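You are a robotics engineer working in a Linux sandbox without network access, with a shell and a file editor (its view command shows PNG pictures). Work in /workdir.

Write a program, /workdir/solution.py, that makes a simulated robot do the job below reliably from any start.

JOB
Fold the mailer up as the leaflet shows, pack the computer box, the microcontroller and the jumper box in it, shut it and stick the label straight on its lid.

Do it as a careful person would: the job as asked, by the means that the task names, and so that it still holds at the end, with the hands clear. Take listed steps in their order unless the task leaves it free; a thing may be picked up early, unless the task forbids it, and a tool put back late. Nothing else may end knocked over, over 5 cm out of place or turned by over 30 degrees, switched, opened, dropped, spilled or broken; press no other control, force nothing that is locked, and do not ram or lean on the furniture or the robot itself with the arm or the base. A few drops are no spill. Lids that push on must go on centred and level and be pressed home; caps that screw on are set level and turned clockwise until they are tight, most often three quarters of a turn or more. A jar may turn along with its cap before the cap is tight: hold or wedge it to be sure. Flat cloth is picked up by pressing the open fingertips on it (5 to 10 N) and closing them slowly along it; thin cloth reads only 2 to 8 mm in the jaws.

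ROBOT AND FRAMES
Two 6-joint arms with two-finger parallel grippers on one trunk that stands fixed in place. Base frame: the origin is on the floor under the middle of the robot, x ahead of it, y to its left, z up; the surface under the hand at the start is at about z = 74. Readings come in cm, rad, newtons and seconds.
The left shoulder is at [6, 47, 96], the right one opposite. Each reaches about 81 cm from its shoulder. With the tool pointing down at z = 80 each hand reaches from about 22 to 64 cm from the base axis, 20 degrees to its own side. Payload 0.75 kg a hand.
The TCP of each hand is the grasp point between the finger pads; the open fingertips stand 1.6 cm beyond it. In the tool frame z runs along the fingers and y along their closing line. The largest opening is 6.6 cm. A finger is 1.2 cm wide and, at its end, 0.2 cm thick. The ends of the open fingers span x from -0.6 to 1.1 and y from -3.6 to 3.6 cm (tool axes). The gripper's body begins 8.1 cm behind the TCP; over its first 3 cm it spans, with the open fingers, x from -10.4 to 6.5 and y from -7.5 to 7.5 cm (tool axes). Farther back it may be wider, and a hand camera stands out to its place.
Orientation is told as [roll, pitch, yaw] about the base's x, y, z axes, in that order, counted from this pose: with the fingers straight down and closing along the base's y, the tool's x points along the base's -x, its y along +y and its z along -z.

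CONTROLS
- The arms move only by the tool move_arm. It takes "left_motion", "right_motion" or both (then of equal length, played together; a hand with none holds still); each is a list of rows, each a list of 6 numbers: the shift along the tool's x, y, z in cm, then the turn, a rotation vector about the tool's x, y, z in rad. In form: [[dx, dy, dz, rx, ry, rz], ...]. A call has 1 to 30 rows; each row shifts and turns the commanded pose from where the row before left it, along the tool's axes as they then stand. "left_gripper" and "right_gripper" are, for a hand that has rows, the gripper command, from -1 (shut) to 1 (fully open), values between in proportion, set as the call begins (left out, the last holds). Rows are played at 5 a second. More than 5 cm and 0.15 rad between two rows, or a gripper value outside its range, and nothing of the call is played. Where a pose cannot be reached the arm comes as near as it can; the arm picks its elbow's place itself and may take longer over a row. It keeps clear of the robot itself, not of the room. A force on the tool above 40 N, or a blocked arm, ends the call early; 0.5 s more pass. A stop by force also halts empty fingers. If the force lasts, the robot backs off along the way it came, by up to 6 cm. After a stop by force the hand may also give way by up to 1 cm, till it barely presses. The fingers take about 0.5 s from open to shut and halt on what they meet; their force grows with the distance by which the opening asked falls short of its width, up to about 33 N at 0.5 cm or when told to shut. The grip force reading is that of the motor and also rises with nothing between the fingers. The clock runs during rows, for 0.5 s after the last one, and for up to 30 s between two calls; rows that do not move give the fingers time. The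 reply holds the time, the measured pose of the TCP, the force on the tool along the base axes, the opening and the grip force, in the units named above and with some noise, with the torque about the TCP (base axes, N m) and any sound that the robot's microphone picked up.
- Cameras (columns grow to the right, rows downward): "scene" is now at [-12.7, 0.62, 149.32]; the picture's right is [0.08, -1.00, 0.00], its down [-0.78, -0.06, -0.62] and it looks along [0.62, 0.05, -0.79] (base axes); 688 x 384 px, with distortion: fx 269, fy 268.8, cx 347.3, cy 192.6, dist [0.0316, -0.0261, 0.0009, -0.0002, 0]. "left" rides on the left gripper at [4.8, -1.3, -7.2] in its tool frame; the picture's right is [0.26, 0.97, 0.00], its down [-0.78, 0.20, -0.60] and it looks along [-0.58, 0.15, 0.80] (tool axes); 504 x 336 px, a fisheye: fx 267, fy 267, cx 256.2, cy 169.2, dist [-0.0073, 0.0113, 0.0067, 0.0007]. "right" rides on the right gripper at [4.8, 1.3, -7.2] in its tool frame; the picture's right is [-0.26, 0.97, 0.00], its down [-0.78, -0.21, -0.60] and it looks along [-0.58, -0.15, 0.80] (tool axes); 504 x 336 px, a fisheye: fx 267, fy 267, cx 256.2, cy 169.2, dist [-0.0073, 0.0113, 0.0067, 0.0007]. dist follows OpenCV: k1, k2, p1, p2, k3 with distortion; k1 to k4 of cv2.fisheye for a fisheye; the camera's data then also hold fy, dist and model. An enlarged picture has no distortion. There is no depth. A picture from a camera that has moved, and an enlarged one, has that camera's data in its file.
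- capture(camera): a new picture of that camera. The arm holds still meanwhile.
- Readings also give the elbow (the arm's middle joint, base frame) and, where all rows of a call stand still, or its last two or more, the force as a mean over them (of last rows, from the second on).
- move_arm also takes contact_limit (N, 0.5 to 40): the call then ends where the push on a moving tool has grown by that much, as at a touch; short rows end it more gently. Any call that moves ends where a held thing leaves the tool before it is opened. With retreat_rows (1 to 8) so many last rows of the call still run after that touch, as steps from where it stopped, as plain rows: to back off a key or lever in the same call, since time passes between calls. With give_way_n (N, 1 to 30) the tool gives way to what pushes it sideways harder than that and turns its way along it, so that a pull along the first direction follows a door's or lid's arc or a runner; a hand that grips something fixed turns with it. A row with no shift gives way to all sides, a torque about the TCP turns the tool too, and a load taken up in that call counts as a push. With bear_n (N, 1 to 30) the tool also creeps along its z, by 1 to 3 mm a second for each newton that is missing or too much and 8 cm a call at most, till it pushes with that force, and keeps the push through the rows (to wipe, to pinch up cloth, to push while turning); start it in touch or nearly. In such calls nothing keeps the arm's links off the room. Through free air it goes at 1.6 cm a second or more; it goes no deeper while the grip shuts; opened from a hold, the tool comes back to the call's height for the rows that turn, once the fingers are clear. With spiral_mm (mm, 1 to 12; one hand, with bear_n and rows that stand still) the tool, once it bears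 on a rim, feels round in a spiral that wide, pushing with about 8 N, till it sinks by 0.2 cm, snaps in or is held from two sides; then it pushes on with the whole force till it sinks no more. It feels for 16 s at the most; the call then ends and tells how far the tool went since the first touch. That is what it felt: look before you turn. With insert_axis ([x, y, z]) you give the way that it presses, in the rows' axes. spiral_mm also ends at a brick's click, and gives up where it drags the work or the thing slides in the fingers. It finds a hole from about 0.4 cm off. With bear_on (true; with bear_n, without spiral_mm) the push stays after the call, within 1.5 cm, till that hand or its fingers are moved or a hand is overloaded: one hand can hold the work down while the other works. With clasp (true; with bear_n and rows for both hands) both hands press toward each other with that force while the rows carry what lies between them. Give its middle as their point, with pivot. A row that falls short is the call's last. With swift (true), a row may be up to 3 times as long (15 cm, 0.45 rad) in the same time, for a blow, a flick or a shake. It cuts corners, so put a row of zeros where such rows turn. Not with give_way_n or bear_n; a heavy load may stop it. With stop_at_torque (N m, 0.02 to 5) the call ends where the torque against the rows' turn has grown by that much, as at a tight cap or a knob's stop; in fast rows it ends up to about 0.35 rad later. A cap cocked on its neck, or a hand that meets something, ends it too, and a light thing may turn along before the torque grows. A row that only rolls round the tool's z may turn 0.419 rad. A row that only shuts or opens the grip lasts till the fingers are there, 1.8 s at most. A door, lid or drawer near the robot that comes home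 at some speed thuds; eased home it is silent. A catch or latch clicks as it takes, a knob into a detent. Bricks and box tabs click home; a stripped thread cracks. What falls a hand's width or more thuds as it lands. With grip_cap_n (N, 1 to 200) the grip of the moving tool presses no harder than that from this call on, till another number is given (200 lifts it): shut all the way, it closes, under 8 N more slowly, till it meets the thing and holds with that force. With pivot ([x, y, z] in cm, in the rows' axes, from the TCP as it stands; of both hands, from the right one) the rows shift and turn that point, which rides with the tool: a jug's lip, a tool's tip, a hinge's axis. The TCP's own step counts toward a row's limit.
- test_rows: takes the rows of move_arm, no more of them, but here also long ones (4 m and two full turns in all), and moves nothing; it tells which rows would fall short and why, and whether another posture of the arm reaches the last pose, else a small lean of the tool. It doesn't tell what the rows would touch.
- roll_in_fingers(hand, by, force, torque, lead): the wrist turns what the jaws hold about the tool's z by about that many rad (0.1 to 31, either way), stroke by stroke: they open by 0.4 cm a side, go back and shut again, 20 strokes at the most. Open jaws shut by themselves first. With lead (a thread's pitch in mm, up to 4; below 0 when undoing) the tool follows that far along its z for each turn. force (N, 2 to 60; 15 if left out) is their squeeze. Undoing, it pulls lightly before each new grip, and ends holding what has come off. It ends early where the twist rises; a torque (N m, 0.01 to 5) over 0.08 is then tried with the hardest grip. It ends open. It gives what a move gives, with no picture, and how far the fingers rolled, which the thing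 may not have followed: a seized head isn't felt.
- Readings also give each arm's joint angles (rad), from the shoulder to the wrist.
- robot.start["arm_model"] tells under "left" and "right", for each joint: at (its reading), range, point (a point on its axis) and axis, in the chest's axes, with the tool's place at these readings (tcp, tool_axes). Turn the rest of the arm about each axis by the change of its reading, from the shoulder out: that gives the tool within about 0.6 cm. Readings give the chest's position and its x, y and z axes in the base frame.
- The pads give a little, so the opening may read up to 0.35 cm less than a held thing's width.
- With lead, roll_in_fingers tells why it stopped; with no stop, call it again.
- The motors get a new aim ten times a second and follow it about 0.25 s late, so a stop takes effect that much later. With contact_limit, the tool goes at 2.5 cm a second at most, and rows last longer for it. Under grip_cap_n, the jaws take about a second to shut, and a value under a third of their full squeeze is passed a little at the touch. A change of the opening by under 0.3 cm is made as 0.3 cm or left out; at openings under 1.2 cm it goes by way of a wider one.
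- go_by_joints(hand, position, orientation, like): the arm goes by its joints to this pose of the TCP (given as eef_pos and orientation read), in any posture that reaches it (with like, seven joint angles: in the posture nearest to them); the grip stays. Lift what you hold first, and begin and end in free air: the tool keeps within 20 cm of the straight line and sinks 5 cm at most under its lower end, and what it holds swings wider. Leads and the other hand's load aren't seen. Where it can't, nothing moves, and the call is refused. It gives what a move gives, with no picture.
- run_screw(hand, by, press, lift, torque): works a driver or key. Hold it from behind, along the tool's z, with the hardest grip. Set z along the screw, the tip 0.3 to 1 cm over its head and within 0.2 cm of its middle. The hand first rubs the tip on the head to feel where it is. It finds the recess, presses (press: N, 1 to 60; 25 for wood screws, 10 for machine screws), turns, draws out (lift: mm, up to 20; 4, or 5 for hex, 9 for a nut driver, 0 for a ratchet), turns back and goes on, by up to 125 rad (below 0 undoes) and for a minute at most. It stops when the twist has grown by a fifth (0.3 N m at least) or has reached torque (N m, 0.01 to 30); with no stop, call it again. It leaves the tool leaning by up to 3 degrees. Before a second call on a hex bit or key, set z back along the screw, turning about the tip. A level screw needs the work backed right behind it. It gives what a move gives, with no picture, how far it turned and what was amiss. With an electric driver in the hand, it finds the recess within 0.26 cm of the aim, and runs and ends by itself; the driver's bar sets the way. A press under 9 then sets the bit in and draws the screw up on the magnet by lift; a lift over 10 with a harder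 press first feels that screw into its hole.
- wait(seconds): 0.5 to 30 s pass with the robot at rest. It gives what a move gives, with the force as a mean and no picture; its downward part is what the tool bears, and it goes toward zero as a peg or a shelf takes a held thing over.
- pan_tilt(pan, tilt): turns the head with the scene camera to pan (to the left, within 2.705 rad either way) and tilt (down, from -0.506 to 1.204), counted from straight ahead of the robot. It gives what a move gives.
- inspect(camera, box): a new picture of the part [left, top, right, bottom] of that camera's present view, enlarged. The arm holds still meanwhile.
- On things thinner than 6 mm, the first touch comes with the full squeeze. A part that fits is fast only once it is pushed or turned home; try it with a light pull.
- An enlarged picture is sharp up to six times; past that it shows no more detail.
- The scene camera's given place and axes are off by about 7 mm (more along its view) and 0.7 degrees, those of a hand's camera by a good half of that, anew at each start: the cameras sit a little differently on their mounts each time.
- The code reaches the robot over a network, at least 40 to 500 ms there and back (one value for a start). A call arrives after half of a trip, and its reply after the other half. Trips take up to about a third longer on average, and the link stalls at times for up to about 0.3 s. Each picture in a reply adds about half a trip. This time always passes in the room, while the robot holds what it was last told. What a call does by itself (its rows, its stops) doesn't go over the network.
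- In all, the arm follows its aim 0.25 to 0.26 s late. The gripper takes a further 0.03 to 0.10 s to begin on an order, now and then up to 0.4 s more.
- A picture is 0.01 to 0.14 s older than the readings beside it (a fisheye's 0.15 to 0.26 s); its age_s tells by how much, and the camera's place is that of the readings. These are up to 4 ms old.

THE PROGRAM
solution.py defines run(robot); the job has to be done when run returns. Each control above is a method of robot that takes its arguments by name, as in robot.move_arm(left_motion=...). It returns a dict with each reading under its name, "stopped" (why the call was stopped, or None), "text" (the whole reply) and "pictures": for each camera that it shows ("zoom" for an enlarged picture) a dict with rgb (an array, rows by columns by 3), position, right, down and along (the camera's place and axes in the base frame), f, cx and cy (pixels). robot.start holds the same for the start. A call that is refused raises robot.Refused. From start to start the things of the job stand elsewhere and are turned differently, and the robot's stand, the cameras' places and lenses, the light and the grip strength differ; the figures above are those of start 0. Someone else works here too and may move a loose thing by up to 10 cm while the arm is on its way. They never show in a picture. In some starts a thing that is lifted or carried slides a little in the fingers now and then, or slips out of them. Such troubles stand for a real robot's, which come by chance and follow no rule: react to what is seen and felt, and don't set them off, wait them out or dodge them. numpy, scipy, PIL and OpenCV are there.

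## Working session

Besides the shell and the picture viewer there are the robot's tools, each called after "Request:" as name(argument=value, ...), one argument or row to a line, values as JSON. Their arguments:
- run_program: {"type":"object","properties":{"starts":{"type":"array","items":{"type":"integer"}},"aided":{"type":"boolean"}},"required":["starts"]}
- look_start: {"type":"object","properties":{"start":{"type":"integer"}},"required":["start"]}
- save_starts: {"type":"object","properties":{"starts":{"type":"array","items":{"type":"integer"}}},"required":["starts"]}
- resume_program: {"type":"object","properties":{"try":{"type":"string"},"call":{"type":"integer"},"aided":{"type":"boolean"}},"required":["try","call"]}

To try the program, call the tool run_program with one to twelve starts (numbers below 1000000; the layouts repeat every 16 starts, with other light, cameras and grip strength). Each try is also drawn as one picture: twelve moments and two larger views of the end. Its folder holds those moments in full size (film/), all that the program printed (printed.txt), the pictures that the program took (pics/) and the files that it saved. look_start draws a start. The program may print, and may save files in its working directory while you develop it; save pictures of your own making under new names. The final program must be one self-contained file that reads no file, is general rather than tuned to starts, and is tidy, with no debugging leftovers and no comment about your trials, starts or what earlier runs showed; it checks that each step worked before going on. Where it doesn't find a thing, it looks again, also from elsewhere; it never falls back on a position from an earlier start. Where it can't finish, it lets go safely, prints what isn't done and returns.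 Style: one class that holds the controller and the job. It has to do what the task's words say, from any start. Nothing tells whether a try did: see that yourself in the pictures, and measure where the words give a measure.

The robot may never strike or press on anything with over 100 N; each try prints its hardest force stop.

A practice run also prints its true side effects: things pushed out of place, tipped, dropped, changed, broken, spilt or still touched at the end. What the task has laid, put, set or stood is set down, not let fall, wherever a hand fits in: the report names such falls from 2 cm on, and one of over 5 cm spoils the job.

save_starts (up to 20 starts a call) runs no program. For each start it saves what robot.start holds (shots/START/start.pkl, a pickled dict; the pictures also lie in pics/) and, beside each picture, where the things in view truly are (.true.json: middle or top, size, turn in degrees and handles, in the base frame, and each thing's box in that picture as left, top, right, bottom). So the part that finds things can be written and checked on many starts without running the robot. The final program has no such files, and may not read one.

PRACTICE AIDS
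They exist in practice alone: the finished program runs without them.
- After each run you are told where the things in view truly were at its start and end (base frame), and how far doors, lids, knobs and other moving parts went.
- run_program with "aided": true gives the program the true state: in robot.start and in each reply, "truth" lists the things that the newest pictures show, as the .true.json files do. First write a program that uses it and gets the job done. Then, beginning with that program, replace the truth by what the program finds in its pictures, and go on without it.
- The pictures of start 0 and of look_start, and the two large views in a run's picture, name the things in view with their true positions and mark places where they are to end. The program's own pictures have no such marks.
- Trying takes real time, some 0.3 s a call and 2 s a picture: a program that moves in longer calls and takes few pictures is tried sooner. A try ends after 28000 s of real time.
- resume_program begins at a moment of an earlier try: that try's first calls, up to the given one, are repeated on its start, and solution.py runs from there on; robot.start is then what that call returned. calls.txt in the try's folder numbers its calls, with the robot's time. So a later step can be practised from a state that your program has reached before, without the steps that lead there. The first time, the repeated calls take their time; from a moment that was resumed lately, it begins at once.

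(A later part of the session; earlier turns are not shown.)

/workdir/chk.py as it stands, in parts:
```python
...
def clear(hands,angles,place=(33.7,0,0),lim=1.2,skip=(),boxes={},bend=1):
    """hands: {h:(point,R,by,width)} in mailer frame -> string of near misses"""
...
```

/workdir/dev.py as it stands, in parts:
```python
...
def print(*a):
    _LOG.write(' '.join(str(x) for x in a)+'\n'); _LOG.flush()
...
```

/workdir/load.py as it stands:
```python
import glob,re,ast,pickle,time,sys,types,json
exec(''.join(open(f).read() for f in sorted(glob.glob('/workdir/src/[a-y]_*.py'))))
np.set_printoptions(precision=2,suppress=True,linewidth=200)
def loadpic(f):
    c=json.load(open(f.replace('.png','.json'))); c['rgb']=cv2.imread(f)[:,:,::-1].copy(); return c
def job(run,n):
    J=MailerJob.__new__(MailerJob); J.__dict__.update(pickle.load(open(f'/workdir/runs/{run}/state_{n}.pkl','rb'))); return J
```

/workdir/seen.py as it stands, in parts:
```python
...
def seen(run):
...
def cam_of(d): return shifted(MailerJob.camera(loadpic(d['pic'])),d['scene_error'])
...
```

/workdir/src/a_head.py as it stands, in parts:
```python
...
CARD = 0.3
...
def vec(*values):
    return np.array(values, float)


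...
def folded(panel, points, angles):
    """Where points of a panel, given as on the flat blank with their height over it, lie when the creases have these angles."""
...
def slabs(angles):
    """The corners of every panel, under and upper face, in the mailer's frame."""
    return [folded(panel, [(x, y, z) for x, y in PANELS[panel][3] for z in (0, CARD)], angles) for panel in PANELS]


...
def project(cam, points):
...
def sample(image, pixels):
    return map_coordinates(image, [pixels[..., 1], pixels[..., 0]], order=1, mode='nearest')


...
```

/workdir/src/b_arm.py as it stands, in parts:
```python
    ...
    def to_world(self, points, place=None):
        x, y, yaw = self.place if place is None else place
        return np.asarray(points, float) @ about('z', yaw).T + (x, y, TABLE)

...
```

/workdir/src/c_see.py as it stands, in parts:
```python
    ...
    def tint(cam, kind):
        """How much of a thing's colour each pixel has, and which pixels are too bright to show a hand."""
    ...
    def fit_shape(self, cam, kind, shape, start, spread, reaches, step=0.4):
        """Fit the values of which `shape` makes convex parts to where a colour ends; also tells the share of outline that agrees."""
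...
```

```bash
cd /workdir && export OMP_NUM_THREADS=1 && cat > t28.py <<'E'
from seen import *
for s in (10,):
  for d in seen(f'074_start{s}'):
    if d['kind']=='mailer' and d['n']>100:
        f=lambda A:' '.join(f"{A.get(k,float('nan')):4.0f}" for k in [('wall',1),'lid','tuck',('wall',-1),('wing',1),('wing',-1),('ear',1,-1)])
        print(d['n'],'true',f(d['ta']),' prior',f(d['angles']))
E
python3 t28.py
```

```text
110 true  nan  nan  nan  nan  nan  nan  nan  prior  nan  nan  nan  nan  nan  nan  nan
130 true  nan  nan  nan  nan    0  nan  nan  prior   86  nan  nan  nan  nan  nan  nan
131 true  nan  nan  nan  nan    0  nan  nan  prior   84    1  nan  nan  nan  nan  nan
142 true  nan  nan  nan  nan    0  nan  nan  prior   83    2  nan  nan  nan  nan  nan
161 true  nan  nan  nan  nan    0  nan  nan  prior   81    1  nan   86  nan  nan  nan
162 true  nan  nan  nan  nan    0  nan  nan  prior   79    2  nan   61  nan  nan  nan
172 true  nan  nan  nan  nan    0  nan  nan  prior   79    3  nan   61  nan  nan  nan
188 true   68    0  nan   71  nan  nan   -8  prior   79    2  nan   61  nan  nan  nan
199 true   68    0  nan   71  nan  nan   -8  prior   69   -2  nan   61  nan  nan  nan
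232 true  nan  nan  nan  nan    1  nan  nan  prior   69   -1  nan   89  nan  nan  nan
249 true   88   -1  nan   89    1  nan  nan  prior   76  -26  nan   89  nan  nan   90
256 true   88   -0  nan   89    1  nan  nan  prior   90  -24  nan   89  nan  nan   90
263 true   88   -1  nan   89    1  nan  nan  prior   90  -22  nan   89  nan  nan   90
275 true   88   -1  nan   89    1  nan  nan  prior   90  -22  nan   89  nan  nan   90
313 true  nan  nan  nan  nan    1  nan  nan  prior   90  -20  nan   89  nan  nan   90
325 true  nan  nan  nan  nan    1  nan  nan  prior   89   -1  nan   89  nan  nan   90
343 true  nan  nan  nan  nan    1  nan  nan  prior   89   -2  nan   89  nan  nan   90
345 true  nan  nan  nan  nan    1  nan  nan  prior   90   -2  nan   89  nan  nan   90
362 true  nan  nan  nan  nan    1  nan  nan  prior   90   -3  nan   89  nan  nan   90
364 true  nan  nan  nan  nan    1  nan  nan  prior   90   -3  nan   89  nan  nan   90
381 true  nan  nan  nan  nan    1  nan  nan  prior   90   -3  nan   89  nan  nan   90
383 true  nan  nan  nan  nan    1  nan  nan  prior   90   -3  nan   89  nan  nan   90
393 true  nan  nan  nan  nan    1  nan  nan  prior   91   -3  nan   89   -2  nan   90
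408 true  nan  nan  nan  nan   92  nan  nan  prior   90   -4  nan   89   90  nan   90
409 true  nan  nan  nan  nan   92  nan  nan  prior   92   -7  nan   89   94  nan   90
424 true  nan  nan  nan  nan   92  nan  nan  prior   92   -7  nan   89   94   90   90
425 true  nan  nan  nan  nan   92  nan  nan  prior   89   -5  nan   89   94   95   90
430 true   87   -2    0   90  nan   98  -67  prior   88   -4  nan   89   94   95   90
453 true  nan  nan  nan  nan  nan  nan  nan  prior   88   90   90   89   94   95   90
454 true  nan  nan  nan  nan  nan  nan  nan  prior   91   91   90   89   94   95   90
465 true  nan  nan  nan  nan  nan  nan  -70  prior   91   90   90   89   94   95   90
484 true  nan  nan  nan  nan   92  nan  nan  prior   91   90   90   89   94   95   90
```

```bash
cd /workdir && export OMP_NUM_THREADS=1 && cat > t29.py <<'E'
from seen import *
from multiprocessing import Pool
def fluting(J,cam,panel,a,b,angles):
    J.tint(cam,'card'); a,b=vec(*a,CARD/2),vec(*b,CARD/2)
    line=np.linspace(a,b,int(np.linalg.norm(b-a)/0.1))
    light=sample(cam['maps']['light'],project(cam,J.to_world(folded(panel,line,angles))))
    lit=sample(cam['maps']['lit'],project(cam,J.to_world(folded(panel,line,angles))))
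    return np.minimum(np.abs(light[4:]-light[:-4])/(light[4:]+light[:-4]+60),0.12)
def one(d):
    cam=cam_of(d); J=job('074_start10',161); J.card_levels=d['levels']; out=[]
    if d['tp'] is None or not d['angles'].get(('wall',-1)): return out
    ang={**d['angles'],**d['ta']}; J.angles=ang
    if ang.get(('top',1),0)>75: ang.update({('wall',1):88,'lid':0})
    v,share=J.fit_shape(cam,'card',lambda v:[J.to_world(s,v) for s in slabs(ang)],d['tp'],vec(2,2,8),(0.8,0.4,0.3),0.6); J.place=v
    A=np.arange(30,105,1.); S=np.array([fluting(J,cam,('wall',-1),(-11.97,-8.3),(-11.97,8.3),{('wall',-1):a}).mean() for a in A]); w=A[S.argmax()]
    t=f"{d['run'][4:]} {d['n']} wall {w:.0f}/{d['ta'].get(('wall',-1),-1):.0f} {S.max():.3f} {S[np.abs(A-w)>8].max():.3f}"
    for h in(1,-1):
        if ang.get(('top',h),0)>75: continue
        p=('ear',-1,h); A=np.arange(-40,121,2.)
        S=np.array([max(np.r_[fluting(J,cam,p,(-11.65,8.7*h),(-11.65,11.4*h),{('wall',-1):w+k,p:a}),fluting(J,cam,p,(-11.65,11.4*h),(-10.3,13.65*h),{('wall',-1):w+k,p:a})].mean() for k in(-1.5,0,1.5)) for a in A]); e=A[S.argmax()]
        t+=f" | ear{h} {e:.0f}/{d['ta'].get(p,-99):.0f} {S.max():.3f} {S[np.abs(A-e)>20].max():.3f}"
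    return [t]
if __name__=='__main__':
    D=[d for s in(0,1,5,8,10,14) for d in seen(f'074_start{s}') if d['kind']=='mailer' and 120<d['n']<320]
    with Pool(2) as p: R=sum(p.map(one,D),[])
    print(*R,sep='\n')
E
python3 t29.py
```

```text
start0 161 wall 83/-1 0.090 0.015 | ear1 2/-99 0.095 0.044 | ear-1 -10/-99 0.088 0.048
start0 162 wall 83/-1 0.091 0.015 | ear1 2/-99 0.097 0.041 | ear-1 -10/-99 0.088 0.045
start0 178 wall 86/87 0.069 0.038 | ear1 2/-99 0.089 0.037 | ear-1 -12/-10 0.081 0.079
start0 189 wall 81/82 0.073 0.039 | ear1 2/-99 0.084 0.040 | ear-1 120/-10 0.087 0.076
start0 197 wall 81/-1 0.089 0.017 | ear1 4/-99 0.082 0.042 | ear-1 -10/-99 0.084 0.044
start0 208 wall 81/-1 0.090 0.020 | ear1 4/-99 0.089 0.040 | ear-1 -10/-99 0.084 0.046
start0 219 wall 81/-1 0.092 0.019 | ear1 4/-99 0.090 0.040 | ear-1 -10/-99 0.083 0.044
start0 229 wall 81/-1 0.092 0.018 | ear1 2/-99 0.089 0.042 | ear-1 -10/-99 0.086 0.047
start0 241 wall 87/87 0.057 0.044 | ear1 26/27 0.068 0.048 | ear-1 -12/-10 0.077 0.061
start0 248 wall 82/83 0.059 0.052 | ear1 26/27 0.057 0.046 | ear-1 -10/-10 0.082 0.067
start0 256 wall 76/76 0.066 0.061 | ear1 118/27 0.086 0.072 | ear-1 58/-7 0.058 0.053
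start0 257 wall 99/76 0.061 0.056 | ear1 64/27 0.058 0.056 | ear-1 14/-7 0.044 0.035
start0 258 wall 99/76 0.062 0.056 | ear1 66/27 0.059 0.056 | ear-1 14/-7 0.043 0.038
start0 267 wall 67/-1 0.039 0.014 | ear1 48/-99 0.038 0.027 | ear-1 -38/-99 0.043 0.039
start1 197 wall 85/-1 0.089 0.017 | ear1 2/-99 0.100 0.039 | ear-1 -12/-10 0.089 0.031
start1 198 wall 85/-1 0.092 0.015 | ear1 2/-99 0.099 0.038 | ear-1 -12/-10 0.092 0.030
start1 209 wall 85/-1 0.092 0.016 | ear1 2/-99 0.096 0.039 | ear-1 -12/-10 0.085 0.032
start1 225 wall 86/87 0.074 0.029 | ear1 2/-99 0.089 0.039 | ear-1 -12/-10 0.085 0.069
start1 233 wall 86/87 0.069 0.027 | ear1 2/-99 0.076 0.042 | ear-1 -12/-10 0.074 0.073
start1 246 wall 79/81 0.077 0.028 | ear1 4/-99 0.069 0.046 | ear-1 -10/-10 0.073 0.066
start1 254 wall 79/-1 0.087 0.019 | ear1 4/-99 0.073 0.044 | ear-1 -12/-99 0.079 0.032
start1 263 wall 79/-1 0.090 0.020 | ear1 -2/-99 0.089 0.046 | ear-1 -12/-10 0.093 0.034
start1 273 wall 79/-1 0.089 0.019 | ear1 -4/-99 0.095 0.050 | ear-1 -12/-99 0.088 0.033
start1 283 wall 79/-1 0.091 0.020 | ear1 -4/-99 0.092 0.049 | ear-1 -12/-10 0.085 0.035
start1 295 wall 86/88 0.059 0.041 | ear1 2/4 0.076 0.044 | ear-1 -12/-10 0.083 0.059
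start1 302 wall 83/85 0.069 0.036 | ear1 4/4 0.049 0.040 | ear-1 -10/-10 0.081 0.048
start1 311 wall 77/-1 0.075 0.014 | ear1 2/-99 0.046 0.043 | ear-1 -12/-99 0.085 0.042
start5 185 wall 80/-1 0.093 0.015 | ear1 4/4 0.095 0.048 | ear-1 -10/-99 0.089 0.040
start5 186 wall 80/-1 0.095 0.016 | ear1 4/4 0.096 0.049 | ear-1 -8/-99 0.091 0.031
start5 198 wall 80/-1 0.093 0.016 | ear1 2/4 0.097 0.048 | ear-1 -8/-99 0.090 0.042
start5 209 wall 80/-1 0.095 0.015 | ear1 4/4 0.096 0.048 | ear-1 -8/-99 0.091 0.044
start5 226 wall 70/71 0.096 0.050 | ear1 102/101 0.090 0.040 | ear-1 -8/-8 0.094 0.055
start5 238 wall 70/71 0.097 0.048 | ear1 100/101 0.088 0.043 | ear-1 -8/-8 0.096 0.056
start5 287 wall 66/-1 0.099 0.026 | ear1 100/-99 0.101 0.052 | ear-1 -6/-6 0.094 0.056
start5 288 wall 66/-1 0.090 0.023 | ear1 102/-99 0.090 0.052 | ear-1 -6/-6 0.077 0.050
start5 289 wall 66/-1 0.098 0.025 | ear1 102/-99 0.098 0.052 | ear-1 -6/-6 0.091 0.054
start5 302 wall 65/-1 0.099 0.027 | ear1 102/-99 0.102 0.045 | ear-1 -8/-7 0.093 0.045
start5 303 wall 65/-1 0.089 0.025 | ear1 102/-99 0.083 0.039 | ear-1 -8/-7 0.079 0.047
start5 304 wall 66/-1 0.100 0.027 | ear1 102/-99 0.104 0.046 | ear-1 -6/-7 0.093 0.054
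start5 315 wall 66/-1 0.099 0.025 | ear1 100/-99 0.093 0.050 | ear-1 -8/-7 0.088 0.050
start5 316 wall 66/-1 0.092 0.024 | ear1 102/-99 0.082 0.044 | ear-1 -8/-7 0.074 0.049
start5 317 wall 66/-1 0.101 0.025 | ear1 100/-99 0.093 0.050 | ear-1 -6/-7 0.091 0.054
start8 158 wall 84/-1 0.095 0.014 | ear1 2/-99 0.103 0.042 | ear-1 -12/-99 0.093 0.030
start8 159 wall 84/-1 0.095 0.014 | ear1 2/-99 0.101 0.048 | ear-1 -12/-99 0.094 0.029
start8 170 wall 84/-1 0.097 0.015 | ear1 2/-99 0.103 0.040 | ear-1 -12/-99 0.094 0.034
start8 186 wall 86/87 0.074 0.040 | ear1 4/-99 0.096 0.043 | ear-1 -10/-10 0.085 0.081
start8 193 wall 86/88 0.077 0.035 | ear1 46/48 0.081 0.043 | ear-1 -10/-10 0.082 0.073
start8 200 wall 71/72 0.091 0.044 | ear1 102/101 0.080 0.038 | ear-1 -10/-10 0.088 0.061
start8 211 wall 71/72 0.092 0.046 | ear1 100/101 0.079 0.044 | ear-1 -10/-10 0.091 0.064
start8 226 wall 74/-1 0.094 0.019 | ear1 102/-99 0.080 0.047 | ear-1 -12/-99 0.097 0.043
start8 239 wall 74/-1 0.100 0.022 | ear1 98/-99 0.081 0.055 | ear-1 -12/-10 0.101 0.047
start8 240 wall 74/-1 0.085 0.020 | ear1 98/-99 0.061 0.052 | ear-1 -12/-10 0.082 0.048
start8 241 wall 74/-1 0.095 0.022 | ear1 98/-99 0.073 0.051 | ear-1 -12/-10 0.093 0.049
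start8 253 wall 74/-1 0.099 0.024 | ear1 100/-99 0.096 0.049 | ear-1 -10/-99 0.094 0.047
start8 304 wall 82/-1 0.096 0.022 | ear1 88/-99 0.091 0.057 | ear-1 -10/-10 0.093 0.036
start8 313 wall 82/-1 0.098 0.023 | ear1 88/-99 0.096 0.062 | ear-1 -10/-10 0.090 0.039
start8 314 wall 82/-1 0.088 0.021 | ear1 88/-99 0.066 0.065 | ear-1 -12/-10 0.077 0.039
start8 315 wall 82/-1 0.096 0.022 | ear1 88/-99 0.090 0.063 | ear-1 -12/-10 0.089 0.040
start10 161 wall 81/-1 0.088 0.015 | ear1 2/4 0.097 0.047 | ear-1 -10/-99 0.088 0.037
start10 162 wall 81/-1 0.092 0.015 | ear1 2/4 0.093 0.046 | ear-1 -10/-99 0.092 0.032
start10 172 wall 80/-1 0.088 0.015 | ear1 2/4 0.093 0.047 | ear-1 -10/-99 0.087 0.038
start10 188 wall 70/71 0.088 0.047 | ear1 92/91 0.088 0.042 | ear-1 -10/-10 0.091 0.070
start10 199 wall 70/71 0.090 0.046 | ear1 90/91 0.085 0.046 | ear-1 -10/-10 0.091 0.063
start10 232 wall 87/-1 0.085 0.020 | ear-1 -10/-99 0.086 0.030
start10 249 wall 88/89 0.059 0.048 | ear-1 94/98 0.053 0.046
start10 256 wall 88/89 0.064 0.047 | ear-1 96/97 0.056 0.047
start10 263 wall 88/89 0.069 0.042 | ear-1 96/97 0.059 0.043
start10 275 wall 88/89 0.070 0.043 | ear-1 -36/97 0.080 0.058
start10 313 wall 88/-1 0.090 0.028
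start14 189 wall 79/-1 0.095 0.016 | ear1 0/2 0.101 0.052 | ear-1 -12/-99 0.096 0.040
start14 190 wall 79/-1 0.096 0.016 | ear1 0/2 0.102 0.054 | ear-1 -10/-99 0.100 0.035
start14 203 wall 79/-1 0.098 0.017 | ear1 0/2 0.100 0.050 | ear-1 -10/-99 0.100 0.037
start14 222 wall 86/87 0.080 0.027 | ear1 2/4 0.089 0.046 | ear-1 -10/-9 0.090 0.071
start14 234 wall 86/87 0.087 0.025 | ear1 2/-99 0.081 0.043 | ear-1 -10/-9 0.091 0.076
start14 245 wall 81/82 0.087 0.025 | ear1 4/-99 0.082 0.045 | ear-1 -12/-9 0.090 0.077
start14 253 wall 80/-1 0.088 0.016 | ear1 0/4 0.075 0.045 | ear-1 -8/-99 0.087 0.041
start14 262 wall 80/-1 0.097 0.017 | ear1 -4/-3 0.095 0.038 | ear-1 -10/-99 0.094 0.039
start14 274 wall 80/-1 0.097 0.018 | ear1 -4/-3 0.097 0.033 | ear-1 -8/-99 0.093 0.044
start14 285 wall 80/-1 0.097 0.020 | ear1 -4/-3 0.100 0.039 | ear-1 -8/-99 0.093 0.045
start14 297 wall 86/87 0.068 0.033 | ear1 40/-99 0.083 0.041 | ear-1 -12/-9 0.085 0.076
start14 305 wall 86/87 0.068 0.034 | ear1 48/49 0.084 0.038 | ear-1 -10/-9 0.090 0.079
start14 313 wall 83/85 0.068 0.035 | ear1 50/49 0.085 0.042 | ear-1 -8/-9 0.083 0.074
```

```bash
cd /workdir && export OMP_NUM_THREADS=1 && cat > t29.py <<'E'
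from seen import *
from multiprocessing import Pool
def fluting(J,cam,panel,edge,angles):
    maps=cam['maps']; J.tint(cam,'card')
    if 'clear' not in maps: maps['clear']=cv2.erode(cv2.morphologyEx(np.float32(maps['light']>0.45*np.percentile(maps['light'],75)),cv2.MORPH_CLOSE,np.ones((7,7))),np.ones((7,7)))
    line=np.concatenate([np.linspace((*a,CARD/2),(*b,CARD/2),int(10*np.hypot(*np.subtract(a,b)))) for a,b in zip(edge,edge[1:])])
    px=project(cam,J.to_world(folded(panel,line,angles))); light=sample(maps['light'],px); clear=sample(maps['clear'],px)[2:-2]
    return (np.minimum(np.abs(light[4:]-light[:-4])/(light[4:]+light[:-4]+60),0.12)*clear).sum()/max(clear.sum(),0.6*len(clear))
def one(d):
    cam=cam_of(d); J=job('074_start10',161); J.card_levels=d['levels']; out=[]
    if d['tp'] is None or not d['angles'].get(('wall',-1)): return out
    ang={**d['angles'],**d['ta']}; J.angles=ang
    if ang.get(('top',1),0)>75: ang.update({('wall',1):88,'lid':0})
    v,share=J.fit_shape(cam,'card',lambda v:[J.to_world(s,v[:3]) for s in slabs({**ang,('wall',1):v[3],'lid':0})],[*d['tp'],ang['wall',1]],vec(2,2,8,5),(0.8,0.4,0.3),0.6); J.place=v[:3]
    A=np.arange(50,101,1.); S=np.array([fluting(J,cam,('wall',-1),[(-11.97,-8.3),(-11.97,8.3)],{('wall',-1):a}) for a in A]); w={-1:A[S.argmax()],1:v[3]}
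    if ('wall',-1) in d['ta']: out.append(('wall',d['run'][9:],d['n'],w[-1],round(d['ta']['wall',-1]),S.max(),S[np.abs(A-w[-1])>8].max()))
    for h in(1,-1):
      for end in(1,-1):
        p=('ear',end,h); A=np.arange(-40,111,2.)
        if ang.get(('top',h),0)>75 or p not in d['ta']: continue
        S=np.array([max(fluting(J,cam,p,[(11.65*end,8.7*h),(11.65*end,11.4*h),(10.3*end,13.65*h)],{('wall',end):w[end]+k,p:a}) for k in(-1.5,0,1.5)) for a in A]); e=A[S.argmax()]
        out.append((str(p),d['run'][9:],d['n'],e,round(d['ta'][p]),S.max(),S[np.abs(A-e)>20].max()))
    return out
if __name__=='__main__':
    D=[d for s in(0,1,5,8,10,14) for d in seen(f'074_start{s}') if d['kind']=='mailer' and 120<d['n']<320]
    with Pool(2) as p: R=sum(p.map(one,D),[])
    for k in sorted({r[0] for r in R}):
        rs=[r for r in R if r[0]==k]; e=np.array([r[3]-r[4] for r in rs]); ok=np.abs(e)<10
        print(k,len(rs),'ok',ok.sum(),'bias',e[ok].mean().round(1),'sd',e[ok].std().round(1),'score',np.percentile([r[5] for r,o in zip(rs,ok) if o],[0,10,50]).round(3)*100,'second',np.percentile([r[6] for r,o in zip(rs,ok) if o],[50,90,100]).round(3)*100); print('   ',[(r[1],r[2],int(r[3]),r[4],round(float(r[5]),3)) for r,o in zip(rs,ok) if not o][:9])
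E
python3 t29.py
```

```text
('ear', -1, -1) 51 ok 42 bias -0.7 sd 2.0 score [3.3 4.3 8.6] second [3.4 4.2 4.7]
    [('0', 256, 58, -7, 0.051), ('0', 257, 56, -7, 0.058), ('0', 258, 52, -7, 0.048), ('10', 275, -34, 97, 0.074), ('14', 222, 110, -9, 0.025), ('14', 234, -26, -9, 0.026), ('14', 245, -26, -9, 0.026), ('14', 297, -36, -9, 0.029), ('14', 305, 36, -9, 0.029)]
('ear', -1, 1) 31 ok 27 bias -0.9 sd 1.3 score [4.2 5.9 9.3] second [4.4 4.7 5. ]
    [('0', 257, 86, 27, 0.038), ('0', 258, 84, 27, 0.037), ('8', 200, -16, 101, 0.036), ('8', 211, -14, 101, 0.044)]
('ear', 1, -1) 41 ok 16 bias 1.2 sd 3.8 score [2.  2.7 3.4] second [2.  2.5 3.1]
    [('0', 178, 68, -8, 0.012), ('0', 189, -40, -8, 0.0), ('0', 241, -40, -8, 0.0), ('0', 257, 98, -8, 0.025), ('1', 225, 64, -9, 0.004), ('1', 233, 68, -9, 0.016), ('1', 246, 76, -9, 0.012), ('1', 295, 76, -8, 0.001), ('5', 226, 80, -8, 0.01)]
('ear', 1, 1) 29 ok 25 bias -1.0 sd 1.6 score [3.6 4.  6.1] second [2.8 3.1 3.5]
    [('0', 256, -40, 70, 0.0), ('0', 257, -4, 70, 0.006), ('0', 258, -10, 70, 0.0), ('1', 246, 102, 88, 0.04)]
wall 30 ok 30 bias -1.0 sd 0.5 score [3.1 6.  8.4] second [2.1 2.9 3.2]
    []
```

```bash
cd /workdir && for s in 0 1 5 8 10 14; do echo "start $s: $(grep -h strip runs/074_start$s/log.txt)"; grep -h -B1 -A1 "shift_mailer" runs/074_start$s/log.txt | grep -v "^--" | sed -E 's/err.*//; s/ +/ /g; s/locate//; s/\[[0-9]+-[0-9]+\] shift_mailer/=>/' | tr -d '\n' | cut -c1-520; echo; done
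```

```text
start 0:   strip [-35.5  24.   64. ] work [33.4 -1.3 -6. ]
 [67]  [29.8 -3.2 -6.9]  =>  [78]  [33. -1.2 -6.2]  [130]  [ 32. -0.5 -14.7]  =>  [141]  [33.3 -1.1 -7.4]  [197]  [ 35.1 -2.5 -12.6]  =>  [208]  [34.2 -1.4 -9.5]  =>  [219]  [34.1 -1.4 -9.2]  =>  [229]  [33.9 -1.4 -8.4] setback: the left hand cannot reach [43.2 -3.2 79.9] at travel:505 < shift_mailer:990 < _f:1700 < settle:1014 setback M [33.0, -10.1] -55.0 {}

start 1:   strip [-41.5  18.5  68.5] work [34.2 -6.  -6. ]
 [83]  [ 34.1 -3.8 -17.4]  =>  [94]  [ 34.4 -4.2 -10.4]  =>  [105]  [34.1 -4.2 -9.2]  =>  [115]  [34. -4.3 -8.7]  [169]  [ 33.9 -3.7 -12. ]  =>  [178]  [34.5 -5.6 -8.2]  [198]  [35.3 -5.3 -2.3]  =>  [209]  [34.9 -5.9 -4. ]  [254]  [ 37.5 -8.3 -26. ]  =>  [263]  [ 36.2 -6.7 -16.1]  =>  [273]  [ 35.8 -6.3 -13.5]  =>  [283]  [ 35.4 -6.1 -11.1] setback: the left hand cannot reach [45.4 -2.4 79.9] at travel:505 < shift_mailer:990 < _f:1700 < settle:1014 setback M [36.6, -10.7] -45.0 {}

start 5:   strip [-26.   34.   64.5] work [33.4  8.7 -6. ]
 [81]  [27.2 8.5 -9. ]  =>  [92]  [33. 8.8 -7.6]  [156]  [ 31.7 10. -18.8]  =>  [166]  [33.2 9. -9. ]  [186]  [34.7 8.8 -2.5]  =>  [198]  [34.1 8.8 -3. ]  =>  [209]  [34. 8.8 -3.3]  BAD place NOTE 293 shift_mailer:991<settle:1014 ['stopped in row 5 (right hand): the force on the tool passed its limit at 49 N (the readings are from after the stop); the commanded pose is now the measured one'] NOTE 294 shift_mailer:996<settle:1014 ['stopped in row 6 (right hand): the force on the tool passed its limit at 54 N (the re

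start 8:   strip [-36.  24.  63.] work [33.4 -1.3 -6. ]
 [65]  [32.5 -8.3 8.5]  =>  [76]  [33.5 -2.5 -4.3]  [128]  [ 32.7 -2. -10.8]  =>  [138]  [33.7 -1.1 -6.2]  [159]  [34. -1. -2.]  =>  [170]  [33.8 -1.4 -4.3]  [226]  [ 36. -3.3 -22.7]  =>  [239]  [ 35.2 -8.4 -17.6]  [241]  [ 35.3 -8.4 -17.6]  =>  [253]  [34. -2.2 -7.3]  [304]  [34.5 -5.3 -6.9]  =>  [313]  [33.9 -5.7 -4.5]  [315]  [33.9 -5.7 -4.5]  =>  [326]  [33.7 -5.6 -5.4]  [328]  [33.7 -5.6 -5.4]  =>  [339]  [33.7 -5.4 -5.4] 

start 10:   strip [-25.5  34.   66. ] work [33.7  8.7 -6. ]
 [67]  [ 27.2 6.4 -19.9]  =>  [79]  [33.4 8.6 -6.2]  [131]  [ 32.8 10.4 -15.4]  =>  [142]  [34.4 9. -8.6]  [162]  [35.5 8.9 -2.9]  =>  [172]  [34.3 8.5 -4.8]  [313]  [35.8 8.8 6. ]  =>  [325]  [34.9 8.8 1.3]  [383]  [34.9 8.8 1.4]  =>  [393]  [33.8 8.6 -4.7] 

start 14:   strip [-21.   38.5  63.5] work [33.4 12.5 -6. ]
 [97]  [29.8 13.1 3.3]  =>  [109]  [33.5 12.5 -5.4]  [190]  [34.4 11.5 -1.4]  =>  [203]  [33.9 12.3 -5. ]  BAD angle earFL =>  [262]  [ 35.8 11.7 -17.5]  BAD place =>  [274]  [ 34.9 12.2 -13. ]  =>  [285]  [ 34.8 12.1 -12.6]  BAD angle earFL =>  [345]  [34. 12.2 -8.4] 
```

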